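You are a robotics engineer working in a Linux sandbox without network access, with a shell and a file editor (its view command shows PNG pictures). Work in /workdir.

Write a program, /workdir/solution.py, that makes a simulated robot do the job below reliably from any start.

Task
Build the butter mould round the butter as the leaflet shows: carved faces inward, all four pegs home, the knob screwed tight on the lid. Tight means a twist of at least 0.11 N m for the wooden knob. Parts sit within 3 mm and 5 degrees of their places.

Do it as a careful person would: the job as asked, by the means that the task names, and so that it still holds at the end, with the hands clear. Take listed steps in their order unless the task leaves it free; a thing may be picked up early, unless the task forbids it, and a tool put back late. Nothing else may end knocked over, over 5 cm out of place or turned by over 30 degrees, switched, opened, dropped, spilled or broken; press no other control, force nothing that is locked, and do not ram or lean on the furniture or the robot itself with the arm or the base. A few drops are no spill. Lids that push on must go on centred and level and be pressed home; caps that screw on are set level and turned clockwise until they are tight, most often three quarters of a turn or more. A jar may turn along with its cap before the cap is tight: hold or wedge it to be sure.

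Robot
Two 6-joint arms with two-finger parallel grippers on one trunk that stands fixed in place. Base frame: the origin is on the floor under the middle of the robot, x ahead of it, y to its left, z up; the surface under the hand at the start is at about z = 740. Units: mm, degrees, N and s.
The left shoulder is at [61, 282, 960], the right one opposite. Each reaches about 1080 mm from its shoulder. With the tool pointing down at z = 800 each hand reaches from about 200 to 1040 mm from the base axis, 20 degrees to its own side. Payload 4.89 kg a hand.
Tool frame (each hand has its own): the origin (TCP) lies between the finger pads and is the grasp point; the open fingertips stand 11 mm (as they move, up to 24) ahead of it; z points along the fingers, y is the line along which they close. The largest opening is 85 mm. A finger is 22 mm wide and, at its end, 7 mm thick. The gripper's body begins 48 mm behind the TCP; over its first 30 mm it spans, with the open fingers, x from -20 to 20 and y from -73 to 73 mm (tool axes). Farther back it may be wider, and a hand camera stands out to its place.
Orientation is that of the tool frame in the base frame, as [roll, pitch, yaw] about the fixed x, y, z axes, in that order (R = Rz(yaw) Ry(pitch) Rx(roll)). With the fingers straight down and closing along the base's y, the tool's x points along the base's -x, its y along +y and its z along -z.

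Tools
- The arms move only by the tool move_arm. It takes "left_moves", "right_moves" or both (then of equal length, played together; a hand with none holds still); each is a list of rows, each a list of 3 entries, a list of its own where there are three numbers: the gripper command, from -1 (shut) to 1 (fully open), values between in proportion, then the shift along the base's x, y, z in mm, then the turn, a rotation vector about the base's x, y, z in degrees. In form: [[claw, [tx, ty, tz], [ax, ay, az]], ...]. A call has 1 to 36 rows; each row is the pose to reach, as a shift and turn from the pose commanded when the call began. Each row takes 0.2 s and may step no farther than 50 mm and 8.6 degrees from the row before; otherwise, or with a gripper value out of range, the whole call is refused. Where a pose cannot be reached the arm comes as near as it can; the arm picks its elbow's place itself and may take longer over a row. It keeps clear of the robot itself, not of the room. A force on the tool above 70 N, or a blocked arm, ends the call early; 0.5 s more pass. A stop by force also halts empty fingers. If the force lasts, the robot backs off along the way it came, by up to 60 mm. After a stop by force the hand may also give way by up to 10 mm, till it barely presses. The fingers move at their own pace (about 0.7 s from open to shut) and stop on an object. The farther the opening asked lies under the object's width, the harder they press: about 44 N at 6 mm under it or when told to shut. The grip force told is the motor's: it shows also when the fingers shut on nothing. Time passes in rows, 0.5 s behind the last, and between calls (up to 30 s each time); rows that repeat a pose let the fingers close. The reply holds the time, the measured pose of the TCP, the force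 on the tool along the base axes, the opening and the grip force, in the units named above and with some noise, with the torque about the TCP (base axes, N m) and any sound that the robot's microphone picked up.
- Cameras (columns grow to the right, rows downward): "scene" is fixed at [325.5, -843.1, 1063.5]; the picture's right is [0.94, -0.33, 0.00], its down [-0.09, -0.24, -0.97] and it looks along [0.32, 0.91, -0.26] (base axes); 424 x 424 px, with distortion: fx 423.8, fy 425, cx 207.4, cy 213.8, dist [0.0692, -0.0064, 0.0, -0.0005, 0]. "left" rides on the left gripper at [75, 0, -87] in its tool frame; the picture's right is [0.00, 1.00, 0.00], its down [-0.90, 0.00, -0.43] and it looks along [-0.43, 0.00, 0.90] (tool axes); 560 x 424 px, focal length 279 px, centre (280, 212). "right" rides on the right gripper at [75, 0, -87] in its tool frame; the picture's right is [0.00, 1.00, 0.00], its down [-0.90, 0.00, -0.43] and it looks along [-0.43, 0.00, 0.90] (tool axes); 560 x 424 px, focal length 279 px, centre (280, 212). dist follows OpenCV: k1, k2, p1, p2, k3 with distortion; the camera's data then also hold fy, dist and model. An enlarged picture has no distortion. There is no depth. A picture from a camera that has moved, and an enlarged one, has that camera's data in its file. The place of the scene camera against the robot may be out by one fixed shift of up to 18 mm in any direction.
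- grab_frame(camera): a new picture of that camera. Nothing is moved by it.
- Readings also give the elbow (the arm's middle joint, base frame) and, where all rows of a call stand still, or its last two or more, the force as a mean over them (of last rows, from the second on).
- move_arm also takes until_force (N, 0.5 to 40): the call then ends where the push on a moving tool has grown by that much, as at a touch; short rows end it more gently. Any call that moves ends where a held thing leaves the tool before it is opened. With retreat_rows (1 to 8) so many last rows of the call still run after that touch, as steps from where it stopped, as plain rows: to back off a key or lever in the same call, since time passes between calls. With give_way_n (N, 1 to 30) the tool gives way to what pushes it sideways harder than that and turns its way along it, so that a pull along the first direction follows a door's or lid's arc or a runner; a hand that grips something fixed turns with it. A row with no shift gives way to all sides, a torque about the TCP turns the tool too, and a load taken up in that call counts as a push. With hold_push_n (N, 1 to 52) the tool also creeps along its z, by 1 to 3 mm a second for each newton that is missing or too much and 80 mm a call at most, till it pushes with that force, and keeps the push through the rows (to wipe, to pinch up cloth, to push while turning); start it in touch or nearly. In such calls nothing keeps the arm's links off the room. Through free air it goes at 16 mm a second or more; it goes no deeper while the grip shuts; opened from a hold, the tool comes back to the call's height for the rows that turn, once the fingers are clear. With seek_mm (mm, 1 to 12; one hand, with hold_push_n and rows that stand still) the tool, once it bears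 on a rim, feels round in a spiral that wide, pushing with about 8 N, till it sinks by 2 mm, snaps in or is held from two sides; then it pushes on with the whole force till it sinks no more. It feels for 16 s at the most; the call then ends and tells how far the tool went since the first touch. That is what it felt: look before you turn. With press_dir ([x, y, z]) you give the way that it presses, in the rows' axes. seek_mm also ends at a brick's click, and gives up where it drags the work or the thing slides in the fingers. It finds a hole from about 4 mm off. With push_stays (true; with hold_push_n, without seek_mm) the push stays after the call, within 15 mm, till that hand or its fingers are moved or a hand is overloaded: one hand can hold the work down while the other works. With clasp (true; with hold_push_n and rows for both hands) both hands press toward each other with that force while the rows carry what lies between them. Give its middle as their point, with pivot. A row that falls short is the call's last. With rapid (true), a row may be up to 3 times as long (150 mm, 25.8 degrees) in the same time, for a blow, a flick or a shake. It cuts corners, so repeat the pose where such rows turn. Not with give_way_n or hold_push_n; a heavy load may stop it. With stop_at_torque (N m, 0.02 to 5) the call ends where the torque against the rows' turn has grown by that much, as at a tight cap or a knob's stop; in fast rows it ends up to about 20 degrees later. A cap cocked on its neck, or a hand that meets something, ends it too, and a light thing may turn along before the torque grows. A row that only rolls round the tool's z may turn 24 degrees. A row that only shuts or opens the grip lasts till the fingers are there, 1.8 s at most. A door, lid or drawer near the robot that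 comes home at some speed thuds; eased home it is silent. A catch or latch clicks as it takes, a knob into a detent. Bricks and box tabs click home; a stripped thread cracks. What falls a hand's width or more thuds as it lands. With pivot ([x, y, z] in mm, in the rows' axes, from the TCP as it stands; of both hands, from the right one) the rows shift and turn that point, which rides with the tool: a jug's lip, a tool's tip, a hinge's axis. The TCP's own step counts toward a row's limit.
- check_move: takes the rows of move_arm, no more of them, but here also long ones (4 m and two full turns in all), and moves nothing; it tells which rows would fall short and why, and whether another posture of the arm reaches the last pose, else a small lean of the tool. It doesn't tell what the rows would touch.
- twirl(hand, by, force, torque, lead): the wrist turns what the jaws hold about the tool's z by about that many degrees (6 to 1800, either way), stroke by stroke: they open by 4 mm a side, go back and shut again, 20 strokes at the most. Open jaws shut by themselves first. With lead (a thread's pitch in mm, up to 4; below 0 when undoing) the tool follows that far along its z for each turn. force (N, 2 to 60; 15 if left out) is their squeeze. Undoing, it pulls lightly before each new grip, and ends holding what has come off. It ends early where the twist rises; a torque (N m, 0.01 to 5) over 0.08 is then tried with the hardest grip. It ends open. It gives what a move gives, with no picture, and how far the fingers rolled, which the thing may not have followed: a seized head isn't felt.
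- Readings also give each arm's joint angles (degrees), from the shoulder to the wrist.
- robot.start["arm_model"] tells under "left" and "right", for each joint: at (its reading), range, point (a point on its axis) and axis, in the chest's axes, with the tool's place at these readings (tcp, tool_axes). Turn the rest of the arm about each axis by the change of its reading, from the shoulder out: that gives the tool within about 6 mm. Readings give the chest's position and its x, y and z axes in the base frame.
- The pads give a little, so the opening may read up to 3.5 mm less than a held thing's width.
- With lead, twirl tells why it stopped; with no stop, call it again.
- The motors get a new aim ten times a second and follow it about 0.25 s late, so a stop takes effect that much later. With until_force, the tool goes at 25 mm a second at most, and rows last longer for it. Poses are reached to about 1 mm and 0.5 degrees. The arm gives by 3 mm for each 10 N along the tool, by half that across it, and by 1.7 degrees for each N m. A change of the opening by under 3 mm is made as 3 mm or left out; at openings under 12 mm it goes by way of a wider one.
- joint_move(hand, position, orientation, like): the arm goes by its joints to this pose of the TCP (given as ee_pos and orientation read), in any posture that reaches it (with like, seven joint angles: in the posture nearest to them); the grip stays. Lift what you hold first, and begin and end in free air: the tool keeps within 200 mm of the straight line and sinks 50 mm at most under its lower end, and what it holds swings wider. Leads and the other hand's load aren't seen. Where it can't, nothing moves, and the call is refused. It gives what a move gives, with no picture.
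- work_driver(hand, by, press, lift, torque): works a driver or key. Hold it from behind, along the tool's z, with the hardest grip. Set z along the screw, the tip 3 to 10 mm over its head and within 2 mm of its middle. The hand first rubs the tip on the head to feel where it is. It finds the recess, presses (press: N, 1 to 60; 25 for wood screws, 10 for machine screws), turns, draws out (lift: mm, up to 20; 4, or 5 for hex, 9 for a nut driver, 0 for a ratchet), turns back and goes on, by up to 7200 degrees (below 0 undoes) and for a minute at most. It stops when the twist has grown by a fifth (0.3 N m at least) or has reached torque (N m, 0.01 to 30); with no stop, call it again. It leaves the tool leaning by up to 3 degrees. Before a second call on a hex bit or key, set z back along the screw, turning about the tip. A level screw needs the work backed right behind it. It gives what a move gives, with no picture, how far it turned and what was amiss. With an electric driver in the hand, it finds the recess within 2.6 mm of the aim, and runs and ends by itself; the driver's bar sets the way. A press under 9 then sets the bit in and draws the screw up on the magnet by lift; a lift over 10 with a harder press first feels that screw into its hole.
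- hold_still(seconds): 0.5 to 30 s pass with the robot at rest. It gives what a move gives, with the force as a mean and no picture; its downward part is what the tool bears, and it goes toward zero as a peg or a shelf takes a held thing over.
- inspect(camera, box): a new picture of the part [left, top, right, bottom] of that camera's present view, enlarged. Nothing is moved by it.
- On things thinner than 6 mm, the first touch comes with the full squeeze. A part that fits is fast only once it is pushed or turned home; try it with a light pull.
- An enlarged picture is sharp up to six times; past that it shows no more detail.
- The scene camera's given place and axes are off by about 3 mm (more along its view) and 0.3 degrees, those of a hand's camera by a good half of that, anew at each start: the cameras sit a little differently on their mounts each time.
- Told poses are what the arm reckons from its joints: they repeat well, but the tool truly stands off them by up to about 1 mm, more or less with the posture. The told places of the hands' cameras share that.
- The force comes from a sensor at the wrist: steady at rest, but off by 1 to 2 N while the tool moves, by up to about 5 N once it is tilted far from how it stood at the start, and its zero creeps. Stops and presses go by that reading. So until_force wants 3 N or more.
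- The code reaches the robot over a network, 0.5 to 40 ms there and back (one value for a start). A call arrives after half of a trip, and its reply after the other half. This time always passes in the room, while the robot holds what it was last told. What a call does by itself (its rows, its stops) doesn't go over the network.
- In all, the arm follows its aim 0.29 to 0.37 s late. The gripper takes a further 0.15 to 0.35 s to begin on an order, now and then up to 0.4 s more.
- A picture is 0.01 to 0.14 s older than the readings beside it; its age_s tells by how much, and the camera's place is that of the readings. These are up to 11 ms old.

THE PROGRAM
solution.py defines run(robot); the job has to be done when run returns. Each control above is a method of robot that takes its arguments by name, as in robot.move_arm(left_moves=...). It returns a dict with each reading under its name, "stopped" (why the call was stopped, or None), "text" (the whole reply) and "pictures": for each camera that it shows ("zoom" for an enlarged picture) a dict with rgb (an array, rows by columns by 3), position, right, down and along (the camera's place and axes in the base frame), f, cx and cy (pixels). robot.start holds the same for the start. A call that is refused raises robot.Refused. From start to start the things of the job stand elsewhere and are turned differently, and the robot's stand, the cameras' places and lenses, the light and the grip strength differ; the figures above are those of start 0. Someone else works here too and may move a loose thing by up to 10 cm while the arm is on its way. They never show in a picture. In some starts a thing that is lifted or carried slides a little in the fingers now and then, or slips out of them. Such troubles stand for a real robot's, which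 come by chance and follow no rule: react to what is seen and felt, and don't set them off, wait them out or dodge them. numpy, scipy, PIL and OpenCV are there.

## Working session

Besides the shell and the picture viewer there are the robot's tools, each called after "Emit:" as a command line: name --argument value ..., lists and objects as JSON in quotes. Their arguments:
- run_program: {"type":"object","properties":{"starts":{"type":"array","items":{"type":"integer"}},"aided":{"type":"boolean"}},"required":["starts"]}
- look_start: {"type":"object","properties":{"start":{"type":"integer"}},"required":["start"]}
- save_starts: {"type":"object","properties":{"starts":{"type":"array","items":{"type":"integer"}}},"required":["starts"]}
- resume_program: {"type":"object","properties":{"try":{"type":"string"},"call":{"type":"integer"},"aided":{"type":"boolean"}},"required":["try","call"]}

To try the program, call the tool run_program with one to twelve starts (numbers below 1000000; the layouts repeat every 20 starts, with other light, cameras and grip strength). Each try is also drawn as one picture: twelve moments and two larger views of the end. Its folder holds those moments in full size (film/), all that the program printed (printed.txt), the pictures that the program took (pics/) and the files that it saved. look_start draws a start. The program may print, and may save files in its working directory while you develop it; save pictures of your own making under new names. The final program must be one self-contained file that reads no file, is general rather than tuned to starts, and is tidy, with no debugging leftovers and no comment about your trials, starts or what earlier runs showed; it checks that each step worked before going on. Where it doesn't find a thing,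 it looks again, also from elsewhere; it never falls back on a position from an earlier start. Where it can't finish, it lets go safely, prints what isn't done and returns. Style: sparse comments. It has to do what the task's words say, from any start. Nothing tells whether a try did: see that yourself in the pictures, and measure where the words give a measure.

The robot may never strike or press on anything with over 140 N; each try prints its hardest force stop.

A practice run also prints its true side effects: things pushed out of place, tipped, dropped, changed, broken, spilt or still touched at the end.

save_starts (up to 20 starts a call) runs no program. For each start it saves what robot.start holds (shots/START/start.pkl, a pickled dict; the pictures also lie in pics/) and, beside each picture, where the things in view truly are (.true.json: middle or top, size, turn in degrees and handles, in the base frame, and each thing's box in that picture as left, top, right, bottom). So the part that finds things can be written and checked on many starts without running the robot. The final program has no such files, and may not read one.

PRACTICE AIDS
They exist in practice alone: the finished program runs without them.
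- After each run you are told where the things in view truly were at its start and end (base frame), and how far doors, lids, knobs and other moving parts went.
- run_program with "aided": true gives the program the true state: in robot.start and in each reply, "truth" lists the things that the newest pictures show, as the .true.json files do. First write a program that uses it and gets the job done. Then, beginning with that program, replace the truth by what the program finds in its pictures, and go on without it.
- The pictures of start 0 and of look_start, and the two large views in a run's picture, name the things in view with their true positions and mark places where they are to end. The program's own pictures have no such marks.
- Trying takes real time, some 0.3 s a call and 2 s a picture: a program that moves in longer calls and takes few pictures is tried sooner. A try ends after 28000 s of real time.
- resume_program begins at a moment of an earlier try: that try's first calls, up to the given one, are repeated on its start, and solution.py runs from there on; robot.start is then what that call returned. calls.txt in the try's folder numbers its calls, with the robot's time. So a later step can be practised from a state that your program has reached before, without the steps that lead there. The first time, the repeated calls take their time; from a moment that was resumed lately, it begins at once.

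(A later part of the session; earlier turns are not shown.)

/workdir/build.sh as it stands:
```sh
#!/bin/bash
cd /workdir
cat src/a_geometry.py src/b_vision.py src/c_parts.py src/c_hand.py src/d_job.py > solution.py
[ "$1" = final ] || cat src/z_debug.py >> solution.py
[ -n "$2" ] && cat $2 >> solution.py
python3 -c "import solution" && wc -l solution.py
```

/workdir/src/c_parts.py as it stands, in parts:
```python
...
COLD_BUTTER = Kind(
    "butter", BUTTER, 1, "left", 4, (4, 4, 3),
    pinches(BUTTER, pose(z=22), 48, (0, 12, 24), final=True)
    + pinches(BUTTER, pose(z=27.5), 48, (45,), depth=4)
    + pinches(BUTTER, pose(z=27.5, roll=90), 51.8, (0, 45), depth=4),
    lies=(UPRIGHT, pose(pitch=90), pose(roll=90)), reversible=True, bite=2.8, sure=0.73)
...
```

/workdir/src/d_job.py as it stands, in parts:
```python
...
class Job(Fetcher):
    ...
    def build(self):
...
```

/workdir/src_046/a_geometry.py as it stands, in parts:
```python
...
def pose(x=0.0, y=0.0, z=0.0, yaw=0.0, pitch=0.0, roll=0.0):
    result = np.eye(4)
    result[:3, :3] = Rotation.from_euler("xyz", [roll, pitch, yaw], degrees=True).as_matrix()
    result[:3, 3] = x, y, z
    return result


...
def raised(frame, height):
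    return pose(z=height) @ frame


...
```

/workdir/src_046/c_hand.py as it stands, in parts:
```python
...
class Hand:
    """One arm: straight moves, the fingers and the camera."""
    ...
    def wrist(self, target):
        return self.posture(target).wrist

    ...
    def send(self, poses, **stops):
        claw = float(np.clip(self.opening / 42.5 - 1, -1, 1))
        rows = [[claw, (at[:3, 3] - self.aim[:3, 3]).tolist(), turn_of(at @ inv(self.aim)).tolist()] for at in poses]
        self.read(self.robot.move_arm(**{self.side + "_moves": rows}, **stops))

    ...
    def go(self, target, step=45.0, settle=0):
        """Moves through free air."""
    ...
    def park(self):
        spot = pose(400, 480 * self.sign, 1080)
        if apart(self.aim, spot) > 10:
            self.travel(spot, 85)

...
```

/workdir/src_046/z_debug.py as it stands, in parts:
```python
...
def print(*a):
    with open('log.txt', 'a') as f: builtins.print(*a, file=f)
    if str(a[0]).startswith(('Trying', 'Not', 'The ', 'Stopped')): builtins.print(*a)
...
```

Emit:
run_program --starts '[155,12,34,23,156]' --aided true

```text
start 155: the program ran to its end; ended at 36 s after 25 calls; force stops 0; side effects: bm butter broken; picture: runs/054_start155/film.png
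truly, at the start (base frame, mm): marble bed middle [461.0, -42.0, 756.0], turned -75.0 degrees; end board middle [587.0, -283.0, 785.0], turned 7.0 degrees; carved side middle [716.0, 209.0, 785.0], turned -84.0 degrees; end board middle [642.0, -276.0, 785.0], turned 7.0 degrees; carved side middle [771.0, 215.0, 785.0], turned -84.0 degrees; locking peg middle [717.0, -244.0, 785.0], turned -92.0 degrees; locking peg middle [716.0, -292.0, 785.0], turned -92.0 degrees; locking peg middle [715.0, -340.0, 785.0], turned -92.0 degrees; locking peg middle [713.0, -388.0, 785.0], turned -92.0 degrees; cold butter middle [584.0, 245.0, 771.0], turned -76.0 degrees; mould lid middle [604.0, -533.0, 757.0], turned 179.0 degrees; wooden knob middle [740.0, -175.0, 759.0], turned 67.0 degrees; short draining stand middle [614.0, -280.0, 750.0], turned -83.0 degrees; peg block middle [715.0, -316.0, 760.0], turned -92.0 degrees; blue dish middle [584.0, 245.0, 746.0], turned -76.0 degrees; long draining stand middle [744.0, 212.0, 750.0], turned -84.0 degrees
truly, at the end (base frame, mm): marble bed middle [461.0, -42.0, 756.0], turned -75.0 degrees; end board middle [587.0, -283.0, 785.0], turned 7.0 degrees; carved side middle [716.0, 209.0, 785.0], turned -84.0 degrees; end board middle [642.0, -276.0, 785.0], turned 7.0 degrees; carved side middle [771.0, 215.0, 785.0], turned -84.0 degrees; locking peg middle [717.0, -244.0, 785.0], turned -92.0 degrees; locking peg middle [716.0, -292.0, 785.0], turned -92.0 degrees; locking peg middle [715.0, -340.0, 785.0], turned -92.0 degrees; locking peg middle [713.0, -388.0, 785.0], turned -92.0 degrees; cold butter middle [584.0, 245.0, 771.0], turned -76.0 degrees; mould lid middle [604.0, -533.0, 757.0], turned 179.0 degrees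; wooden knob middle [740.0, -175.0, 759.0], turned 67.0 degrees; blue dish middle [584.0, 245.0, 746.0], turned -76.0 degrees; long draining stand middle [744.0, 212.0, 750.0], turned -84.0 degrees; short draining stand middle [614.0, -280.0, 750.0], turned -83.0 degrees; peg block middle [715.0, -316.0, 760.0], turned -92.0 degrees
rigid 17.0:17.5/0.0(1.2) 16.0:16.3/0.0(1.3) 15.5:16.0/1.9(1.4) 15.0:16.0/4.2(1.3) 14.0:16.0/16.7(2.0) 13.0:16.0/20.9(1.2) 12.2:16.0/25.6(1.4)
64->45.2 46.7/9.5(2.0) 45.2/0.0(2.0)!

start 12: the program ran to its end; ended at 99 s after 62 calls; force stops 0; side effects: none; picture: runs/054_start12/film.png
truly, at the start (base frame, mm): marble bed middle [634.0, -87.0, 756.0], turned -128.0 degrees; end board middle [588.0, -374.0, 785.0], turned 23.0 degrees; carved side middle [704.0, 229.0, 785.0], turned -111.0 degrees; end board middle [639.0, -352.0, 785.0], turned 23.0 degrees; carved side middle [757.0, 209.0, 785.0], turned -111.0 degrees; locking peg middle [735.0, -291.0, 785.0], turned -94.0 degrees; locking peg middle [732.0, -339.0, 785.0], turned -94.0 degrees; locking peg middle [729.0, -387.0, 785.0], turned -94.0 degrees; locking peg middle [726.0, -435.0, 785.0], turned -94.0 degrees; cold butter middle [544.0, 157.0, 771.0], turned -89.0 degrees; mould lid middle [834.0, -438.0, 757.0], turned -58.0 degrees; wooden knob middle [539.0, -489.0, 759.0], turned -165.0 degrees; short draining stand middle [614.0, -363.0, 750.0], turned -67.0 degrees; peg block middle [731.0, -363.0, 760.0], turned -94.0 degrees; blue dish middle [544.0, 157.0, 746.0], turned -89.0 degrees; long draining stand middle [730.0, 219.0, 750.0], turned -111.0 degrees
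truly, at the end (base frame, mm): marble bed middle [634.0, -87.0, 756.0], turned -128.0 degrees; end board middle [588.0, -374.0, 785.0], turned 23.0 degrees; carved side middle [704.0, 229.0, 785.0], turned -111.0 degrees; end board middle [639.0, -352.0, 785.0], turned 23.0 degrees; carved side middle [757.0, 209.0, 785.0], turned -111.0 degrees; locking peg middle [735.0, -291.0, 785.0], turned -94.0 degrees; locking peg middle [732.0, -339.0, 785.0], turned -94.0 degrees; locking peg middle [729.0, -387.0, 785.0], turned -94.0 degrees; locking peg middle [726.0, -435.0, 785.0], turned -94.0 degrees; cold butter middle [544.0, 154.0, 771.0], turned -89.0 degrees; mould lid middle [834.0, -438.0, 757.0], turned -58.0 degrees; wooden knob middle [539.0, -489.0, 759.0], turned -165.0 degrees; blue dish middle [544.0, 157.0, 746.0], turned -89.0 degrees; long draining stand middle [730.0, 219.0, 750.0], turned -111.0 degrees; short draining stand middle [614.0, -363.0, 750.0], turned -67.0 degrees; peg block middle [731.0, -363.0, 760.0], turned -94.0 degrees
rigid 17.0:17.0/0.4(1.2) 16.0:16.3/0.1(1.4) 15.5:15.9/2.1(1.2) 15.0:15.9/3.3(1.3) 14.0:15.9/20.5(1.4) 13.0:15.9/20.3(1.9) 12.2:15.9/25.3(1.4)
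64->45.2 47.4/12.1(2.2) 47.4/11.4(1.8) 47.4/11.5(2.1) 47.4/11.2(1.9) 47.4/10.9(1.9) 47.4/11.0(1.9) 47.4/10.4(1.8) 47.4/11.0(2.0) 47.4/11.4(2.0) 47.4/10.7(2.0) 47.4/10.3(1.9) 47.4/10.6(2.0) 47.4/10.5(2.0) 47.4/10.7(2.1) 47.4/11.3(1.8) 47.4/11.3(2.1) 47.4/10.8(2.0) 47.4/11.3(2.1) 47.4/11.1(2.1) 47.4/10.5(1.8)

start 34: the program ran to its end; ended at 95 s after 61 calls; force stops 0; side effects: none; picture: runs/054_start34/film.png
truly, at the start (base frame, mm): marble bed middle [546.0, 4.0, 756.0], turned -13.0 degrees; end board middle [484.0, -217.0, 785.0], turned -36.0 degrees; carved side middle [630.0, 282.0, 785.0], turned -92.0 degrees; end board middle [529.0, -250.0, 785.0], turned -36.0 degrees; carved side middle [686.0, 280.0, 785.0], turned -92.0 degrees; locking peg middle [630.0, -172.0, 785.0], turned -89.0 degrees; locking peg middle [631.0, -220.0, 785.0], turned -89.0 degrees; locking peg middle [632.0, -268.0, 785.0], turned -89.0 degrees; locking peg middle [634.0, -316.0, 785.0], turned -89.0 degrees; cold butter middle [462.0, 231.0, 771.0], turned -117.0 degrees; mould lid middle [732.0, -446.0, 757.0], turned -160.0 degrees; wooden knob middle [506.0, -447.0, 759.0], turned 21.0 degrees; short draining stand middle [507.0, -234.0, 750.0], turned -126.0 degrees; peg block middle [632.0, -244.0, 760.0], turned -89.0 degrees; blue dish middle [462.0, 231.0, 746.0], turned -117.0 degrees; long draining stand middle [658.0, 281.0, 750.0], turned -92.0 degrees
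truly, at the end (base frame, mm): marble bed middle [546.0, 4.0, 756.0], turned -13.0 degrees; end board middle [484.0, -217.0, 785.0], turned -36.0 degrees; carved side middle [630.0, 282.0, 785.0], turned -92.0 degrees; end board middle [529.0, -250.0, 785.0], turned -36.0 degrees; carved side middle [686.0, 280.0, 785.0], turned -92.0 degrees; locking peg middle [630.0, -172.0, 785.0], turned -89.0 degrees; locking peg middle [631.0, -220.0, 785.0], turned -89.0 degrees; locking peg middle [632.0, -268.0, 785.0], turned -89.0 degrees; locking peg middle [634.0, -316.0, 785.0], turned -89.0 degrees; cold butter middle [463.0, 234.0, 771.0], turned -117.0 degrees; mould lid middle [732.0, -446.0, 757.0], turned -160.0 degrees; wooden knob middle [506.0, -447.0, 759.0], turned 21.0 degrees; blue dish middle [462.0, 231.0, 746.0], turned -117.0 degrees; long draining stand middle [658.0, 281.0, 750.0], turned -92.0 degrees; short draining stand middle [507.0, -234.0, 750.0], turned -126.0 degrees; peg block middle [632.0, -244.0, 760.0], turned -89.0 degrees
rigid 17.0:17.2/0.0(1.2) 16.0:16.0/0.2(1.3) 15.5:16.0/2.1(1.2) 15.0:16.0/3.4(1.2) 14.0:16.0/20.5(1.5) 13.0:16.0/21.1(1.4) 12.2:16.0/21.0(1.5)
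64->45.2 47.6/11.6(2.1) 47.6/11.3(2.0) 47.6/11.8(1.8) 47.6/10.3(2.1) 47.6/9.3(2.0) 47.6/9.6(2.1) 47.6/9.5(2.1) 47.2/10.8(2.1) 47.2/11.1(1.8) 47.2/11.8(1.8) 47.2/12.0(1.9) 47.2/12.3(2.1) 47.2/12.0(1.8) 47.2/11.6(1.8) 47.2/11.5(2.0) 47.2/11.6(2.1) 47.2/11.5(1.9) 47.2/11.4(2.1) 47.2/11.6(2.1) 47.2/10.8(2.0)

start 23: the program ran to its end; ended at 100 s after 61 calls; force stops 0; side effects: none; picture: runs/054_start23/film.png
truly, at the start (base frame, mm): marble bed middle [602.0, -17.0, 756.0], turned 11.0 degrees; end board middle [638.0, -227.0, 785.0], turned -17.0 degrees; carved side middle [694.0, 296.0, 785.0], turned -79.0 degrees; end board middle [691.0, -243.0, 785.0], turned -17.0 degrees; carved side middle [749.0, 307.0, 785.0], turned -79.0 degrees; locking peg middle [766.0, -179.0, 785.0], turned -90.0 degrees; locking peg middle [766.0, -227.0, 785.0], turned -90.0 degrees; locking peg middle [765.0, -275.0, 785.0], turned -90.0 degrees; locking peg middle [765.0, -323.0, 785.0], turned -90.0 degrees; cold butter middle [561.0, 194.0, 771.0], turned -88.0 degrees; mould lid middle [542.0, -242.0, 757.0], turned 71.0 degrees; wooden knob middle [566.0, -412.0, 759.0], turned -86.0 degrees; long draining stand middle [722.0, 302.0, 750.0], turned -79.0 degrees; blue dish middle [561.0, 194.0, 746.0], turned -88.0 degrees; short draining stand middle [665.0, -235.0, 750.0], turned -107.0 degrees; leaflet middle [931.0, -6.0, 873.0], turned -83.0 degrees
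truly, at the end (base frame, mm): marble bed middle [602.0, -17.0, 756.0], turned 11.0 degrees; end board middle [638.0, -227.0, 785.0], turned -17.0 degrees; carved side middle [694.0, 296.0, 785.0], turned -79.0 degrees; end board middle [691.0, -243.0, 785.0], turned -17.0 degrees; carved side middle [749.0, 307.0, 785.0], turned -79.0 degrees; locking peg middle [766.0, -179.0, 785.0], turned -90.0 degrees; locking peg middle [766.0, -227.0, 785.0], turned -90.0 degrees; locking peg middle [765.0, -275.0, 785.0], turned -90.0 degrees; locking peg middle [765.0, -323.0, 785.0], turned -90.0 degrees; cold butter middle [562.0, 192.0, 771.0], turned -88.0 degrees; mould lid middle [542.0, -242.0, 757.0], turned 71.0 degrees; wooden knob middle [566.0, -412.0, 759.0], turned -86.0 degrees; blue dish middle [561.0, 194.0, 746.0], turned -88.0 degrees; long draining stand middle [722.0, 302.0, 750.0], turned -79.0 degrees; short draining stand middle [665.0, -235.0, 750.0], turned -107.0 degrees; leaflet middle [931.0, -6.0, 873.0], turned -83.0 degrees
rigid 17.0:16.8/0.6(1.2) 16.0:15.9/1.0(1.2) 15.5:15.9/3.2(1.3) 15.0:15.9/3.5(1.3) 14.0:15.9/18.2(1.5) 13.0:15.9/18.5(1.3) 12.2:15.9/22.4(1.5)
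64->45.2 47.2/9.9(2.1) 46.8/11.0(2.2) 46.8/10.6(2.1) 47.2/9.7(2.2) 47.2/9.9(2.4) 47.2/9.7(2.2) 47.2/10.0(2.1) 47.2/8.6(2.4) 47.2/8.8(2.0) 47.2/10.0(2.1) 46.8/10.3(2.2) 47.2/8.6(2.3) 47.2/8.9(2.1) 47.2/9.6(2.0) 47.2/9.8(2.1) 47.2/9.5(2.4) 46.8/11.3(1.3) 47.2/9.1(2.2) 47.2/9.3(2.1) 47.2/10.0(2.0)

start 156: the program ran to its end; ended at 98 s after 61 calls; force stops 0; side effects: none; picture: runs/054_start156/film.png
truly, at the start (base frame, mm): marble bed middle [504.0, 26.0, 756.0], turned -13.0 degrees; end board middle [589.0, -248.0, 785.0], turned -20.0 degrees; carved side middle [683.0, 215.0, 785.0], turned -96.0 degrees; end board middle [641.0, -268.0, 785.0], turned -20.0 degrees; carved side middle [739.0, 208.0, 785.0], turned -96.0 degrees; locking peg middle [736.0, -139.0, 785.0], turned -97.0 degrees; locking peg middle [730.0, -187.0, 785.0], turned -97.0 degrees; locking peg middle [725.0, -235.0, 785.0], turned -97.0 degrees; locking peg middle [719.0, -283.0, 785.0], turned -97.0 degrees; cold butter middle [517.0, 291.0, 771.0], turned -84.0 degrees; mould lid middle [482.0, -288.0, 757.0], turned 98.0 degrees; wooden knob middle [773.0, -478.0, 759.0], turned -95.0 degrees; long draining stand middle [711.0, 211.0, 750.0], turned -96.0 degrees; peg block middle [727.0, -211.0, 760.0], turned -97.0 degrees; short draining stand middle [615.0, -258.0, 750.0], turned -110.0 degrees; blue dish middle [517.0, 291.0, 746.0], turned -84.0 degrees
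truly, at the end (base frame, mm): marble bed middle [504.0, 26.0, 756.0], turned -13.0 degrees; end board middle [589.0, -248.0, 785.0], turned -20.0 degrees; carved side middle [683.0, 215.0, 785.0], turned -96.0 degrees; end board middle [641.0, -268.0, 785.0], turned -20.0 degrees; carved side middle [739.0, 208.0, 785.0], turned -96.0 degrees; locking peg middle [736.0, -139.0, 785.0], turned -97.0 degrees; locking peg middle [730.0, -187.0, 785.0], turned -97.0 degrees; locking peg middle [725.0, -235.0, 785.0], turned -97.0 degrees; locking peg middle [719.0, -283.0, 785.0], turned -97.0 degrees; cold butter middle [518.0, 288.0, 771.0], turned -84.0 degrees; mould lid middle [482.0, -288.0, 757.0], turned 98.0 degrees; wooden knob middle [773.0, -478.0, 759.0], turned -95.0 degrees; blue dish middle [517.0, 291.0, 746.0], turned -84.0 degrees; long draining stand middle [711.0, 211.0, 750.0], turned -96.0 degrees; peg block middle [727.0, -211.0, 760.0], turned -97.0 degrees; short draining stand middle [615.0, -258.0, 750.0], turned -110.0 degrees
rigid 17.0:16.8/0.1(1.5) 16.0:16.0/1.1(1.3) 15.5:16.0/2.7(1.4) 15.0:16.0/2.5(1.4) 14.0:16.0/19.6(1.5) 13.0:16.0/19.6(1.3) 12.2:16.0/19.8(1.5)
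64->45.2 48.0/8.5(2.0) 48.0/8.0(2.1) 48.0/8.6(2.0) 48.0/8.4(2.0) 48.0/8.1(2.2) 48.0/8.4(2.0) 48.0/8.4(2.0) 48.0/8.1(2.0) 48.0/8.4(2.0) 48.0/8.6(2.0) 48.0/7.5(2.0) 48.0/8.6(2.2) 48.0/8.9(2.0) 48.0/7.9(2.0) 48.0/8.8(2.0) 48.0/8.8(2.0) 48.0/7.9(2.0) 48.0/7.5(2.0) 48.0/7.7(2.0) 48.0/7.9(2.0)
```

```bash
cd /workdir; cat > tmp/x_probe5.in <<'EOF'


def run(robot):
    t = [t for t in robot.start['truth'] if t['name'] == 'cold butter'][0]
    at = pose(*t['centre'][:2], 744, t['yaw'])
    hand = Hand(robot, 'left')
    grip = min(COLD_BUTTER.grips[:2], key=lambda g: abs(hand.wrist(at @ g.frame)))
    target = at @ grip.frame
    hand.opening = 64
    T = [0]
    def g(*ws):
        r = robot.move_arm(left_moves=[[w / 42.5 - 1, [0, 0, 0], [0, 0, 0]] for w in ws])
        dt, T[0] = r['t'] - T[0], r['t']
        return '%.1f/%.1f(%.1f)%s' % (r['left_grip_width'], r['left_finger_force'], dt, '!' if r['stopped'] else '')
    hand.go(raised(target, 100))
    hand.go(target, 20, settle=2)
    g(64)
    for wide, ws, n in PLAN:
        out = []
        for k in range(n):
            g(wide)
            out.append(g(*ws))
            if '!' in out[-1] or float(out[-1].split('/')[1].split('(')[0]) < 0.5:
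                print(wide, ws, *out)
                return
        print(wide, ws, *out)
EOF
cat > tmp/p5.sh <<'EOF'
#!/bin/bash
cd /workdir; (cat tmp/x_probe5.in; echo; echo "PLAN = $1") > tmp/x_probe5.py; ./build.sh final tmp/x_probe5.py
EOF
chmod +x tmp/p5.sh; tmp/p5.sh "[(64,(49,),10),(64,(48.5,),10),(64,(47,),12)]"
```

```text
1815 solution.py
```

Emit:
run_program --starts '[155]' --aided true

```text
start 155: the program ran to its end; ended at 27 s after 19 calls; force stops 0; side effects: bm butter broken; picture: runs/055_start155/film.png
truly, at the start (base frame, mm): marble bed middle [461.0, -42.0, 756.0], turned -75.0 degrees; end board middle [587.0, -283.0, 785.0], turned 7.0 degrees; carved side middle [716.0, 209.0, 785.0], turned -84.0 degrees; end board middle [642.0, -276.0, 785.0], turned 7.0 degrees; carved side middle [771.0, 215.0, 785.0], turned -84.0 degrees; locking peg middle [717.0, -244.0, 785.0], turned -92.0 degrees; locking peg middle [716.0, -292.0, 785.0], turned -92.0 degrees; locking peg middle [715.0, -340.0, 785.0], turned -92.0 degrees; locking peg middle [713.0, -388.0, 785.0], turned -92.0 degrees; cold butter middle [584.0, 245.0, 771.0], turned -76.0 degrees; mould lid middle [604.0, -533.0, 757.0], turned 179.0 degrees; wooden knob middle [740.0, -175.0, 759.0], turned 67.0 degrees; short draining stand middle [614.0, -280.0, 750.0], turned -83.0 degrees; peg block middle [715.0, -316.0, 760.0], turned -92.0 degrees; blue dish middle [584.0, 245.0, 746.0], turned -76.0 degrees; long draining stand middle [744.0, 212.0, 750.0], turned -84.0 degrees
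truly, at the end (base frame, mm): marble bed middle [461.0, -42.0, 756.0], turned -75.0 degrees; end board middle [587.0, -283.0, 785.0], turned 7.0 degrees; carved side middle [716.0, 209.0, 785.0], turned -84.0 degrees; end board middle [642.0, -276.0, 785.0], turned 7.0 degrees; carved side middle [771.0, 215.0, 785.0], turned -84.0 degrees; locking peg middle [717.0, -244.0, 785.0], turned -92.0 degrees; locking peg middle [716.0, -292.0, 785.0], turned -92.0 degrees; locking peg middle [715.0, -340.0, 785.0], turned -92.0 degrees; locking peg middle [713.0, -388.0, 785.0], turned -92.0 degrees; cold butter middle [585.0, 244.0, 771.0], turned -76.0 degrees; mould lid middle [604.0, -533.0, 757.0], turned 179.0 degrees; wooden knob middle [740.0, -175.0, 759.0], turned 67.0 degrees; blue dish middle [584.0, 245.0, 746.0], turned -76.0 degrees; long draining stand middle [744.0, 212.0, 750.0], turned -84.0 degrees; short draining stand middle [614.0, -280.0, 750.0], turned -83.0 degrees; peg block middle [715.0, -316.0, 760.0], turned -92.0 degrees
64 (49,) 48.6/5.8(1.6) 48.6/4.6(1.3) 49.8/2.5(1.2) 48.6/5.3(1.6) 48.6/4.4(1.4) 49.8/2.7(1.3) 48.6/4.4(1.2) 49.8/0.0(1.7)!
```

```bash
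cd /workdir; tmp/p5.sh "[(64,(46.5,),14),(64,(47.3,),14)]"
```

```text
1815 solution.py
```

Emit:
run_program --starts '[155]' --aided true

```text
start 155: the program ran to its end; ended at 9 s after 5 calls; force stops 0; side effects: bm butter broken; picture: runs/056_start155/film.png
truly, at the start (base frame, mm): marble bed middle [461.0, -42.0, 756.0], turned -75.0 degrees; end board middle [587.0, -283.0, 785.0], turned 7.0 degrees; carved side middle [716.0, 209.0, 785.0], turned -84.0 degrees; end board middle [642.0, -276.0, 785.0], turned 7.0 degrees; carved side middle [771.0, 215.0, 785.0], turned -84.0 degrees; locking peg middle [717.0, -244.0, 785.0], turned -92.0 degrees; locking peg middle [716.0, -292.0, 785.0], turned -92.0 degrees; locking peg middle [715.0, -340.0, 785.0], turned -92.0 degrees; locking peg middle [713.0, -388.0, 785.0], turned -92.0 degrees; cold butter middle [584.0, 245.0, 771.0], turned -76.0 degrees; mould lid middle [604.0, -533.0, 757.0], turned 179.0 degrees; wooden knob middle [740.0, -175.0, 759.0], turned 67.0 degrees; short draining stand middle [614.0, -280.0, 750.0], turned -83.0 degrees; peg block middle [715.0, -316.0, 760.0], turned -92.0 degrees; blue dish middle [584.0, 245.0, 746.0], turned -76.0 degrees; long draining stand middle [744.0, 212.0, 750.0], turned -84.0 degrees
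truly, at the end (base frame, mm): marble bed middle [461.0, -42.0, 756.0], turned -75.0 degrees; end board middle [587.0, -283.0, 785.0], turned 7.0 degrees; carved side middle [716.0, 209.0, 785.0], turned -84.0 degrees; end board middle [642.0, -276.0, 785.0], turned 7.0 degrees; carved side middle [771.0, 215.0, 785.0], turned -84.0 degrees; locking peg middle [717.0, -244.0, 785.0], turned -92.0 degrees; locking peg middle [716.0, -292.0, 785.0], turned -92.0 degrees; locking peg middle [715.0, -340.0, 785.0], turned -92.0 degrees; locking peg middle [713.0, -388.0, 785.0], turned -92.0 degrees; cold butter middle [584.0, 244.0, 771.0], turned -76.0 degrees; mould lid middle [604.0, -533.0, 757.0], turned 179.0 degrees; wooden knob middle [740.0, -175.0, 759.0], turned 67.0 degrees; blue dish middle [584.0, 245.0, 746.0], turned -76.0 degrees; long draining stand middle [744.0, 212.0, 750.0], turned -84.0 degrees; short draining stand middle [614.0, -280.0, 750.0], turned -83.0 degrees; peg block middle [715.0, -316.0, 760.0], turned -92.0 degrees
64 (46.5,) 46.4/0.0(2.0)!
```

```bash
cd /workdir; tmp/p5.sh "[(85,(46,),14),(85,(45.2,),14)]"
```

```text
1815 solution.py
```

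Emit:
run_program --starts '[155]' --aided true

```text
start 155: the program ran to its end; ended at 10 s after 5 calls; force stops 0; side effects: bm butter broken; picture: runs/057_start155/film.png
truly, at the start (base frame, mm): marble bed middle [461.0, -42.0, 756.0], turned -75.0 degrees; end board middle [587.0, -283.0, 785.0], turned 7.0 degrees; carved side middle [716.0, 209.0, 785.0], turned -84.0 degrees; end board middle [642.0, -276.0, 785.0], turned 7.0 degrees; carved side middle [771.0, 215.0, 785.0], turned -84.0 degrees; locking peg middle [717.0, -244.0, 785.0], turned -92.0 degrees; locking peg middle [716.0, -292.0, 785.0], turned -92.0 degrees; locking peg middle [715.0, -340.0, 785.0], turned -92.0 degrees; locking peg middle [713.0, -388.0, 785.0], turned -92.0 degrees; cold butter middle [584.0, 245.0, 771.0], turned -76.0 degrees; mould lid middle [604.0, -533.0, 757.0], turned 179.0 degrees; wooden knob middle [740.0, -175.0, 759.0], turned 67.0 degrees; short draining stand middle [614.0, -280.0, 750.0], turned -83.0 degrees; peg block middle [715.0, -316.0, 760.0], turned -92.0 degrees; blue dish middle [584.0, 245.0, 746.0], turned -76.0 degrees; long draining stand middle [744.0, 212.0, 750.0], turned -84.0 degrees
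truly, at the end (base frame, mm): marble bed middle [461.0, -42.0, 756.0], turned -75.0 degrees; end board middle [587.0, -283.0, 785.0], turned 7.0 degrees; carved side middle [716.0, 209.0, 785.0], turned -84.0 degrees; end board middle [642.0, -276.0, 785.0], turned 7.0 degrees; carved side middle [771.0, 215.0, 785.0], turned -84.0 degrees; locking peg middle [717.0, -244.0, 785.0], turned -92.0 degrees; locking peg middle [716.0, -292.0, 785.0], turned -92.0 degrees; locking peg middle [715.0, -340.0, 785.0], turned -92.0 degrees; locking peg middle [713.0, -388.0, 785.0], turned -92.0 degrees; cold butter middle [584.0, 245.0, 771.0], turned -76.0 degrees; mould lid middle [604.0, -533.0, 757.0], turned 179.0 degrees; wooden knob middle [740.0, -175.0, 759.0], turned 67.0 degrees; blue dish middle [584.0, 245.0, 746.0], turned -76.0 degrees; long draining stand middle [744.0, 212.0, 750.0], turned -84.0 degrees; short draining stand middle [614.0, -280.0, 750.0], turned -83.0 degrees; peg block middle [715.0, -316.0, 760.0], turned -92.0 degrees
85 (46,) 45.6/0.0(1.9)!
```

```bash
cd /workdir; cat > tmp/x_probe5.in <<'EOF'


def run(robot):
    t = [t for t in robot.start['truth'] if t['name'] == 'cold butter'][0]
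    at = pose(*t['centre'][:2], 744, t['yaw'])
    hand = Hand(robot, 'left')
    grip = min(COLD_BUTTER.grips[:2], key=lambda g: abs(hand.wrist(at @ g.frame)))
    target = at @ grip.frame
    hand.opening = 64
    T = [0]
    def show(r):
        dt, T[0] = r['t'] - T[0], r['t']
        return '%.1f/%.1f(%.1f)%s' % (r['left_grip_width'], r['left_finger_force'], dt, '!' if r['stopped'] else '')
    def g(*ws):
        return show(robot.move_arm(left_moves=[[w / 42.5 - 1, [0, 0, z], [0, 0, 0]] for w, z in ws]))
    hand.go(raised(target, 100))
    hand.go(target, 20, settle=2)
    g((64, 0))
    for wide, ws, n in PLAN:
        out = []
        for k in range(n):
            g((wide, -ws[-1][1]), (wide, -ws[-1][1]))
            out.append(g(*ws) + '>' + show(robot.hold_still(seconds=2)))
            if '!' in out[-1] or float(out[-1].split('/')[2].split('(')[0]) < 0.5:
                print(wide, ws, *out)
                return
        print(wide, ws, *out)
EOF
tmp/p5.sh "[(64,((46,-6),),14)]"
```

```text
1816 solution.py
```

Emit:
run_program --starts '[155]' --aided true

```text
start 155: the program ran to its end; ended at 17 s after 9 calls; force stops 0; side effects: bm butter broken; picture: runs/058_start155/film.png
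truly, at the start (base frame, mm): marble bed middle [461.0, -42.0, 756.0], turned -75.0 degrees; end board middle [587.0, -283.0, 785.0], turned 7.0 degrees; carved side middle [716.0, 209.0, 785.0], turned -84.0 degrees; end board middle [642.0, -276.0, 785.0], turned 7.0 degrees; carved side middle [771.0, 215.0, 785.0], turned -84.0 degrees; locking peg middle [717.0, -244.0, 785.0], turned -92.0 degrees; locking peg middle [716.0, -292.0, 785.0], turned -92.0 degrees; locking peg middle [715.0, -340.0, 785.0], turned -92.0 degrees; locking peg middle [713.0, -388.0, 785.0], turned -92.0 degrees; cold butter middle [584.0, 245.0, 771.0], turned -76.0 degrees; mould lid middle [604.0, -533.0, 757.0], turned 179.0 degrees; wooden knob middle [740.0, -175.0, 759.0], turned 67.0 degrees; short draining stand middle [614.0, -280.0, 750.0], turned -83.0 degrees; peg block middle [715.0, -316.0, 760.0], turned -92.0 degrees; blue dish middle [584.0, 245.0, 746.0], turned -76.0 degrees; long draining stand middle [744.0, 212.0, 750.0], turned -84.0 degrees
truly, at the end (base frame, mm): marble bed middle [461.0, -42.0, 756.0], turned -75.0 degrees; end board middle [587.0, -283.0, 785.0], turned 7.0 degrees; carved side middle [716.0, 209.0, 785.0], turned -84.0 degrees; end board middle [642.0, -276.0, 785.0], turned 7.0 degrees; carved side middle [771.0, 215.0, 785.0], turned -84.0 degrees; locking peg middle [717.0, -244.0, 785.0], turned -92.0 degrees; locking peg middle [716.0, -292.0, 785.0], turned -92.0 degrees; locking peg middle [715.0, -340.0, 785.0], turned -92.0 degrees; locking peg middle [713.0, -388.0, 785.0], turned -92.0 degrees; cold butter middle [584.0, 244.0, 771.0], turned -76.0 degrees; mould lid middle [604.0, -533.0, 757.0], turned 179.0 degrees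; wooden knob middle [740.0, -175.0, 759.0], turned 67.0 degrees; blue dish middle [584.0, 245.0, 746.0], turned -76.0 degrees; long draining stand middle [744.0, 212.0, 750.0], turned -84.0 degrees; short draining stand middle [614.0, -280.0, 750.0], turned -83.0 degrees; peg block middle [715.0, -316.0, 760.0], turned -92.0 degrees
64 ((46, -6),) 47.1/11.5(1.4)>47.1/11.3(2.5) 46.4/7.7(1.4)>46.0/0.2(2.5)
```

```bash
cd /workdir; tmp/p5.sh "[(64,((44,0),),14)]"
```

```text
1816 solution.py
```

Emit:
run_program --starts '[155]' --aided true

```text
start 155: the program ran to its end; ended at 18 s after 9 calls; force stops 0; side effects: bm butter broken; picture: runs/059_start155/film.png
truly, at the start (base frame, mm): marble bed middle [461.0, -42.0, 756.0], turned -75.0 degrees; end board middle [587.0, -283.0, 785.0], turned 7.0 degrees; carved side middle [716.0, 209.0, 785.0], turned -84.0 degrees; end board middle [642.0, -276.0, 785.0], turned 7.0 degrees; carved side middle [771.0, 215.0, 785.0], turned -84.0 degrees; locking peg middle [717.0, -244.0, 785.0], turned -92.0 degrees; locking peg middle [716.0, -292.0, 785.0], turned -92.0 degrees; locking peg middle [715.0, -340.0, 785.0], turned -92.0 degrees; locking peg middle [713.0, -388.0, 785.0], turned -92.0 degrees; cold butter middle [584.0, 245.0, 771.0], turned -76.0 degrees; mould lid middle [604.0, -533.0, 757.0], turned 179.0 degrees; wooden knob middle [740.0, -175.0, 759.0], turned 67.0 degrees; short draining stand middle [614.0, -280.0, 750.0], turned -83.0 degrees; peg block middle [715.0, -316.0, 760.0], turned -92.0 degrees; blue dish middle [584.0, 245.0, 746.0], turned -76.0 degrees; long draining stand middle [744.0, 212.0, 750.0], turned -84.0 degrees
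truly, at the end (base frame, mm): marble bed middle [461.0, -42.0, 756.0], turned -75.0 degrees; end board middle [587.0, -283.0, 785.0], turned 7.0 degrees; carved side middle [716.0, 209.0, 785.0], turned -84.0 degrees; end board middle [642.0, -276.0, 785.0], turned 7.0 degrees; carved side middle [771.0, 215.0, 785.0], turned -84.0 degrees; locking peg middle [717.0, -244.0, 785.0], turned -92.0 degrees; locking peg middle [716.0, -292.0, 785.0], turned -92.0 degrees; locking peg middle [715.0, -340.0, 785.0], turned -92.0 degrees; locking peg middle [713.0, -388.0, 785.0], turned -92.0 degrees; cold butter middle [584.0, 244.0, 771.0], turned -76.0 degrees; mould lid middle [604.0, -533.0, 757.0], turned 179.0 degrees; wooden knob middle [740.0, -175.0, 759.0], turned 67.0 degrees; blue dish middle [584.0, 245.0, 746.0], turned -76.0 degrees; long draining stand middle [744.0, 212.0, 750.0], turned -84.0 degrees; short draining stand middle [614.0, -280.0, 750.0], turned -83.0 degrees; peg block middle [715.0, -316.0, 760.0], turned -92.0 degrees
64 ((44, 0),) 45.6/9.5(2.3)>45.6/9.7(2.5) 44.5/0.1(2.2)!>44.5/0.1(2.5)
```

```bash
cd /workdir; cat > tmp/x_probe5.in <<'EOF'


def run(robot):
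    t = [t for t in robot.start['truth'] if t['name'] == 'cold butter'][0]
    at = pose(*t['centre'][:2], 744, t['yaw'])
    side, up, plan = PLAN
    hands = {s: Hand(robot, s) for s in ('left', 'right')}
    for s, h in hands.items():
        h.grip(0); f = h.squeeze; h.grip(85); print(s, 'empty', f)
    hand = hands[side]
    if side == 'right':
        hands['left'].park()
    grip = min(COLD_BUTTER.grips[:2], key=lambda g: abs(hand.wrist(at @ g.frame)))
    target = raised(at @ grip.frame, up)
    hand.opening = 64
    T = [0]
    def show(r):
        dt, T[0] = r['t'] - T[0], r['t']
        return '%.1f/%.1f(%.1f)%s' % (r[side + '_grip_width'], r[side + '_finger_force'], dt, '!' if r['stopped'] else '')
    def g(*ws):
        return show(robot.move_arm(**{side + '_moves': [[w / 42.5 - 1, [0, 0, z], [0, 0, 0]] for w, z in ws]}))
    hand.go(raised(target, 120))
    hand.go(target, 20, settle=2)
    g((64, 0))
    for wide, ws, n in plan:
        out = []
        for k in range(n):
            g((wide, -ws[-1][1]), (wide, -ws[-1][1]))
            out.append(g(*ws))
            if '!' in out[-1] or float(out[-1].split('/')[1].split('(')[0]) < 0.5:
                print(wide, ws, *out)
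                return
        print(wide, ws, *out)
EOF
tmp/p5.sh "'right', 0, [(64,((45.2,0),),14)]"
```

```text
1822 solution.py
```

Emit:
run_program --starts '[155]' --aided true

```text
start 155: the program ran to its end; ended at 55 s after 30 calls; force stops 0; side effects: bm butter broken; picture: runs/060_start155/film.png
truly, at the start (base frame, mm): marble bed middle [461.0, -42.0, 756.0], turned -75.0 degrees; end board middle [587.0, -283.0, 785.0], turned 7.0 degrees; carved side middle [716.0, 209.0, 785.0], turned -84.0 degrees; end board middle [642.0, -276.0, 785.0], turned 7.0 degrees; carved side middle [771.0, 215.0, 785.0], turned -84.0 degrees; locking peg middle [717.0, -244.0, 785.0], turned -92.0 degrees; locking peg middle [716.0, -292.0, 785.0], turned -92.0 degrees; locking peg middle [715.0, -340.0, 785.0], turned -92.0 degrees; locking peg middle [713.0, -388.0, 785.0], turned -92.0 degrees; cold butter middle [584.0, 245.0, 771.0], turned -76.0 degrees; mould lid middle [604.0, -533.0, 757.0], turned 179.0 degrees; wooden knob middle [740.0, -175.0, 759.0], turned 67.0 degrees; short draining stand middle [614.0, -280.0, 750.0], turned -83.0 degrees; peg block middle [715.0, -316.0, 760.0], turned -92.0 degrees; blue dish middle [584.0, 245.0, 746.0], turned -76.0 degrees; long draining stand middle [744.0, 212.0, 750.0], turned -84.0 degrees
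truly, at the end (base frame, mm): marble bed middle [461.0, -42.0, 756.0], turned -75.0 degrees; end board middle [587.0, -283.0, 785.0], turned 7.0 degrees; carved side middle [716.0, 209.0, 785.0], turned -84.0 degrees; end board middle [642.0, -276.0, 785.0], turned 7.0 degrees; carved side middle [771.0, 215.0, 785.0], turned -84.0 degrees; locking peg middle [717.0, -244.0, 785.0], turned -92.0 degrees; locking peg middle [716.0, -292.0, 785.0], turned -92.0 degrees; locking peg middle [715.0, -340.0, 785.0], turned -92.0 degrees; locking peg middle [713.0, -388.0, 785.0], turned -92.0 degrees; cold butter middle [584.0, 247.0, 771.0], turned -76.0 degrees; mould lid middle [604.0, -533.0, 757.0], turned 179.0 degrees; wooden knob middle [740.0, -175.0, 759.0], turned 67.0 degrees; blue dish middle [584.0, 245.0, 746.0], turned -76.0 degrees; long draining stand middle [744.0, 212.0, 750.0], turned -84.0 degrees; leaflet middle [946.0, 9.0, 873.0], turned -84.0 degrees
left empty 33.9
right empty 30.2
64 ((45.2, 0),) 47.1/12.1(1.4) 47.1/10.9(1.8) 47.1/11.0(2.1) 47.1/10.8(2.0) 47.1/11.2(2.1) 47.1/11.1(1.8) 47.1/11.5(1.8) 47.1/11.4(1.9) 47.1/11.8(2.0) 47.1/11.1(2.0) 45.2/0.1(1.9)!
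```

```bash
cd /workdir; tmp/p5.sh "'left', 17, [(64,((45.2,0),),14)]"
```

```text
1822 solution.py
```

Emit:
run_program --starts '[155]' --aided true

```text
start 155: the program ran to its end; ended at 20 s after 11 calls; force stops 0; side effects: bm butter broken; picture: runs/061_start155/film.png
truly, at the start (base frame, mm): marble bed middle [461.0, -42.0, 756.0], turned -75.0 degrees; end board middle [587.0, -283.0, 785.0], turned 7.0 degrees; carved side middle [716.0, 209.0, 785.0], turned -84.0 degrees; end board middle [642.0, -276.0, 785.0], turned 7.0 degrees; carved side middle [771.0, 215.0, 785.0], turned -84.0 degrees; locking peg middle [717.0, -244.0, 785.0], turned -92.0 degrees; locking peg middle [716.0, -292.0, 785.0], turned -92.0 degrees; locking peg middle [715.0, -340.0, 785.0], turned -92.0 degrees; locking peg middle [713.0, -388.0, 785.0], turned -92.0 degrees; cold butter middle [584.0, 245.0, 771.0], turned -76.0 degrees; mould lid middle [604.0, -533.0, 757.0], turned 179.0 degrees; wooden knob middle [740.0, -175.0, 759.0], turned 67.0 degrees; short draining stand middle [614.0, -280.0, 750.0], turned -83.0 degrees; peg block middle [715.0, -316.0, 760.0], turned -92.0 degrees; blue dish middle [584.0, 245.0, 746.0], turned -76.0 degrees; long draining stand middle [744.0, 212.0, 750.0], turned -84.0 degrees
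truly, at the end (base frame, mm): marble bed middle [461.0, -42.0, 756.0], turned -75.0 degrees; end board middle [587.0, -283.0, 785.0], turned 7.0 degrees; carved side middle [716.0, 209.0, 785.0], turned -84.0 degrees; end board middle [642.0, -276.0, 785.0], turned 7.0 degrees; carved side middle [771.0, 215.0, 785.0], turned -84.0 degrees; locking peg middle [717.0, -244.0, 785.0], turned -92.0 degrees; locking peg middle [716.0, -292.0, 785.0], turned -92.0 degrees; locking peg middle [715.0, -340.0, 785.0], turned -92.0 degrees; locking peg middle [713.0, -388.0, 785.0], turned -92.0 degrees; cold butter middle [584.0, 245.0, 771.0], turned -76.0 degrees; mould lid middle [604.0, -533.0, 757.0], turned 179.0 degrees; wooden knob middle [740.0, -175.0, 759.0], turned 67.0 degrees; blue dish middle [584.0, 245.0, 746.0], turned -76.0 degrees; long draining stand middle [744.0, 212.0, 750.0], turned -84.0 degrees; short draining stand middle [614.0, -280.0, 750.0], turned -83.0 degrees; peg block middle [715.0, -316.0, 760.0], turned -92.0 degrees
left empty 33.9
right empty 30.2
64 ((45.2, 0),) 46.7/9.5(2.1) 45.2/0.2(2.1)!
```

```bash
cd /workdir; cat > tmp/x_probe5.in <<'EOF'


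def run(robot):
    t = [t for t in robot.start['truth'] if t['name'] == 'cold butter'][0]
    at = pose(*t['centre'][:2], 744, t['yaw'])
    side, up, plan = PLAN
    hands = {s: Hand(robot, s) for s in ('left', 'right')}
    for s, h in hands.items():
        h.grip(0); f = h.squeeze; h.send([h.aim]); f2 = h.squeeze; h.grip(85); print(s, 'empty', f, f2, end=' ')
    print()
    hand = hands[side]
    if side == 'right':
        hands['left'].park()
    grip = min(COLD_BUTTER.grips[:2], key=lambda g: abs(hand.wrist(at @ g.frame)))
    target = raised(at @ grip.frame, up)
    hand.opening = 64
    T = [0]
    def show(r):
        dt, T[0] = r['t'] - T[0], r['t']
        return '%.1f/%.1f(%.1f)%s' % (r[side + '_grip_width'], r[side + '_finger_force'], dt, '!' if r['stopped'] else '')
    def m(*ws):
        return robot.move_arm(**{side + '_moves': [[w / 42.5 - 1, [0, 0, z], [0, 0, 0]] for w, z in ws]})
    hand.go(raised(target, 120))
    hand.go(target, 20, settle=2)
    show(m((64, 0)))
    for wide, w, n in plan:
        out = []
        for k in range(n):
            r0 = m((wide, 0), (wide, 0), (wide, 0)); show(r0)
            out.append(show(m((w, 0))))
            if '!' in out[-1]:
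                print(wide, w, *out)
                return
            if k < 2:
                r = m((w, 10), (w, 10), (w, 10), (w, 10))
                out[-1] += '[%s %.1f]' % (show(r), r[side + '_mean force'][2] - r0[side + '_mean force'][2]) if not r['stopped'] else '[slip]'
                m((w, target[2, 3] - r[side + '_ee_pos'][2]))
        print(wide, w, *out)
EOF
tmp/p5.sh "'left', 0, [(64,50.3,3),(64,50,12),(64,49.5,12),(64,49,3)]"
```

```text
1827 solution.py
```

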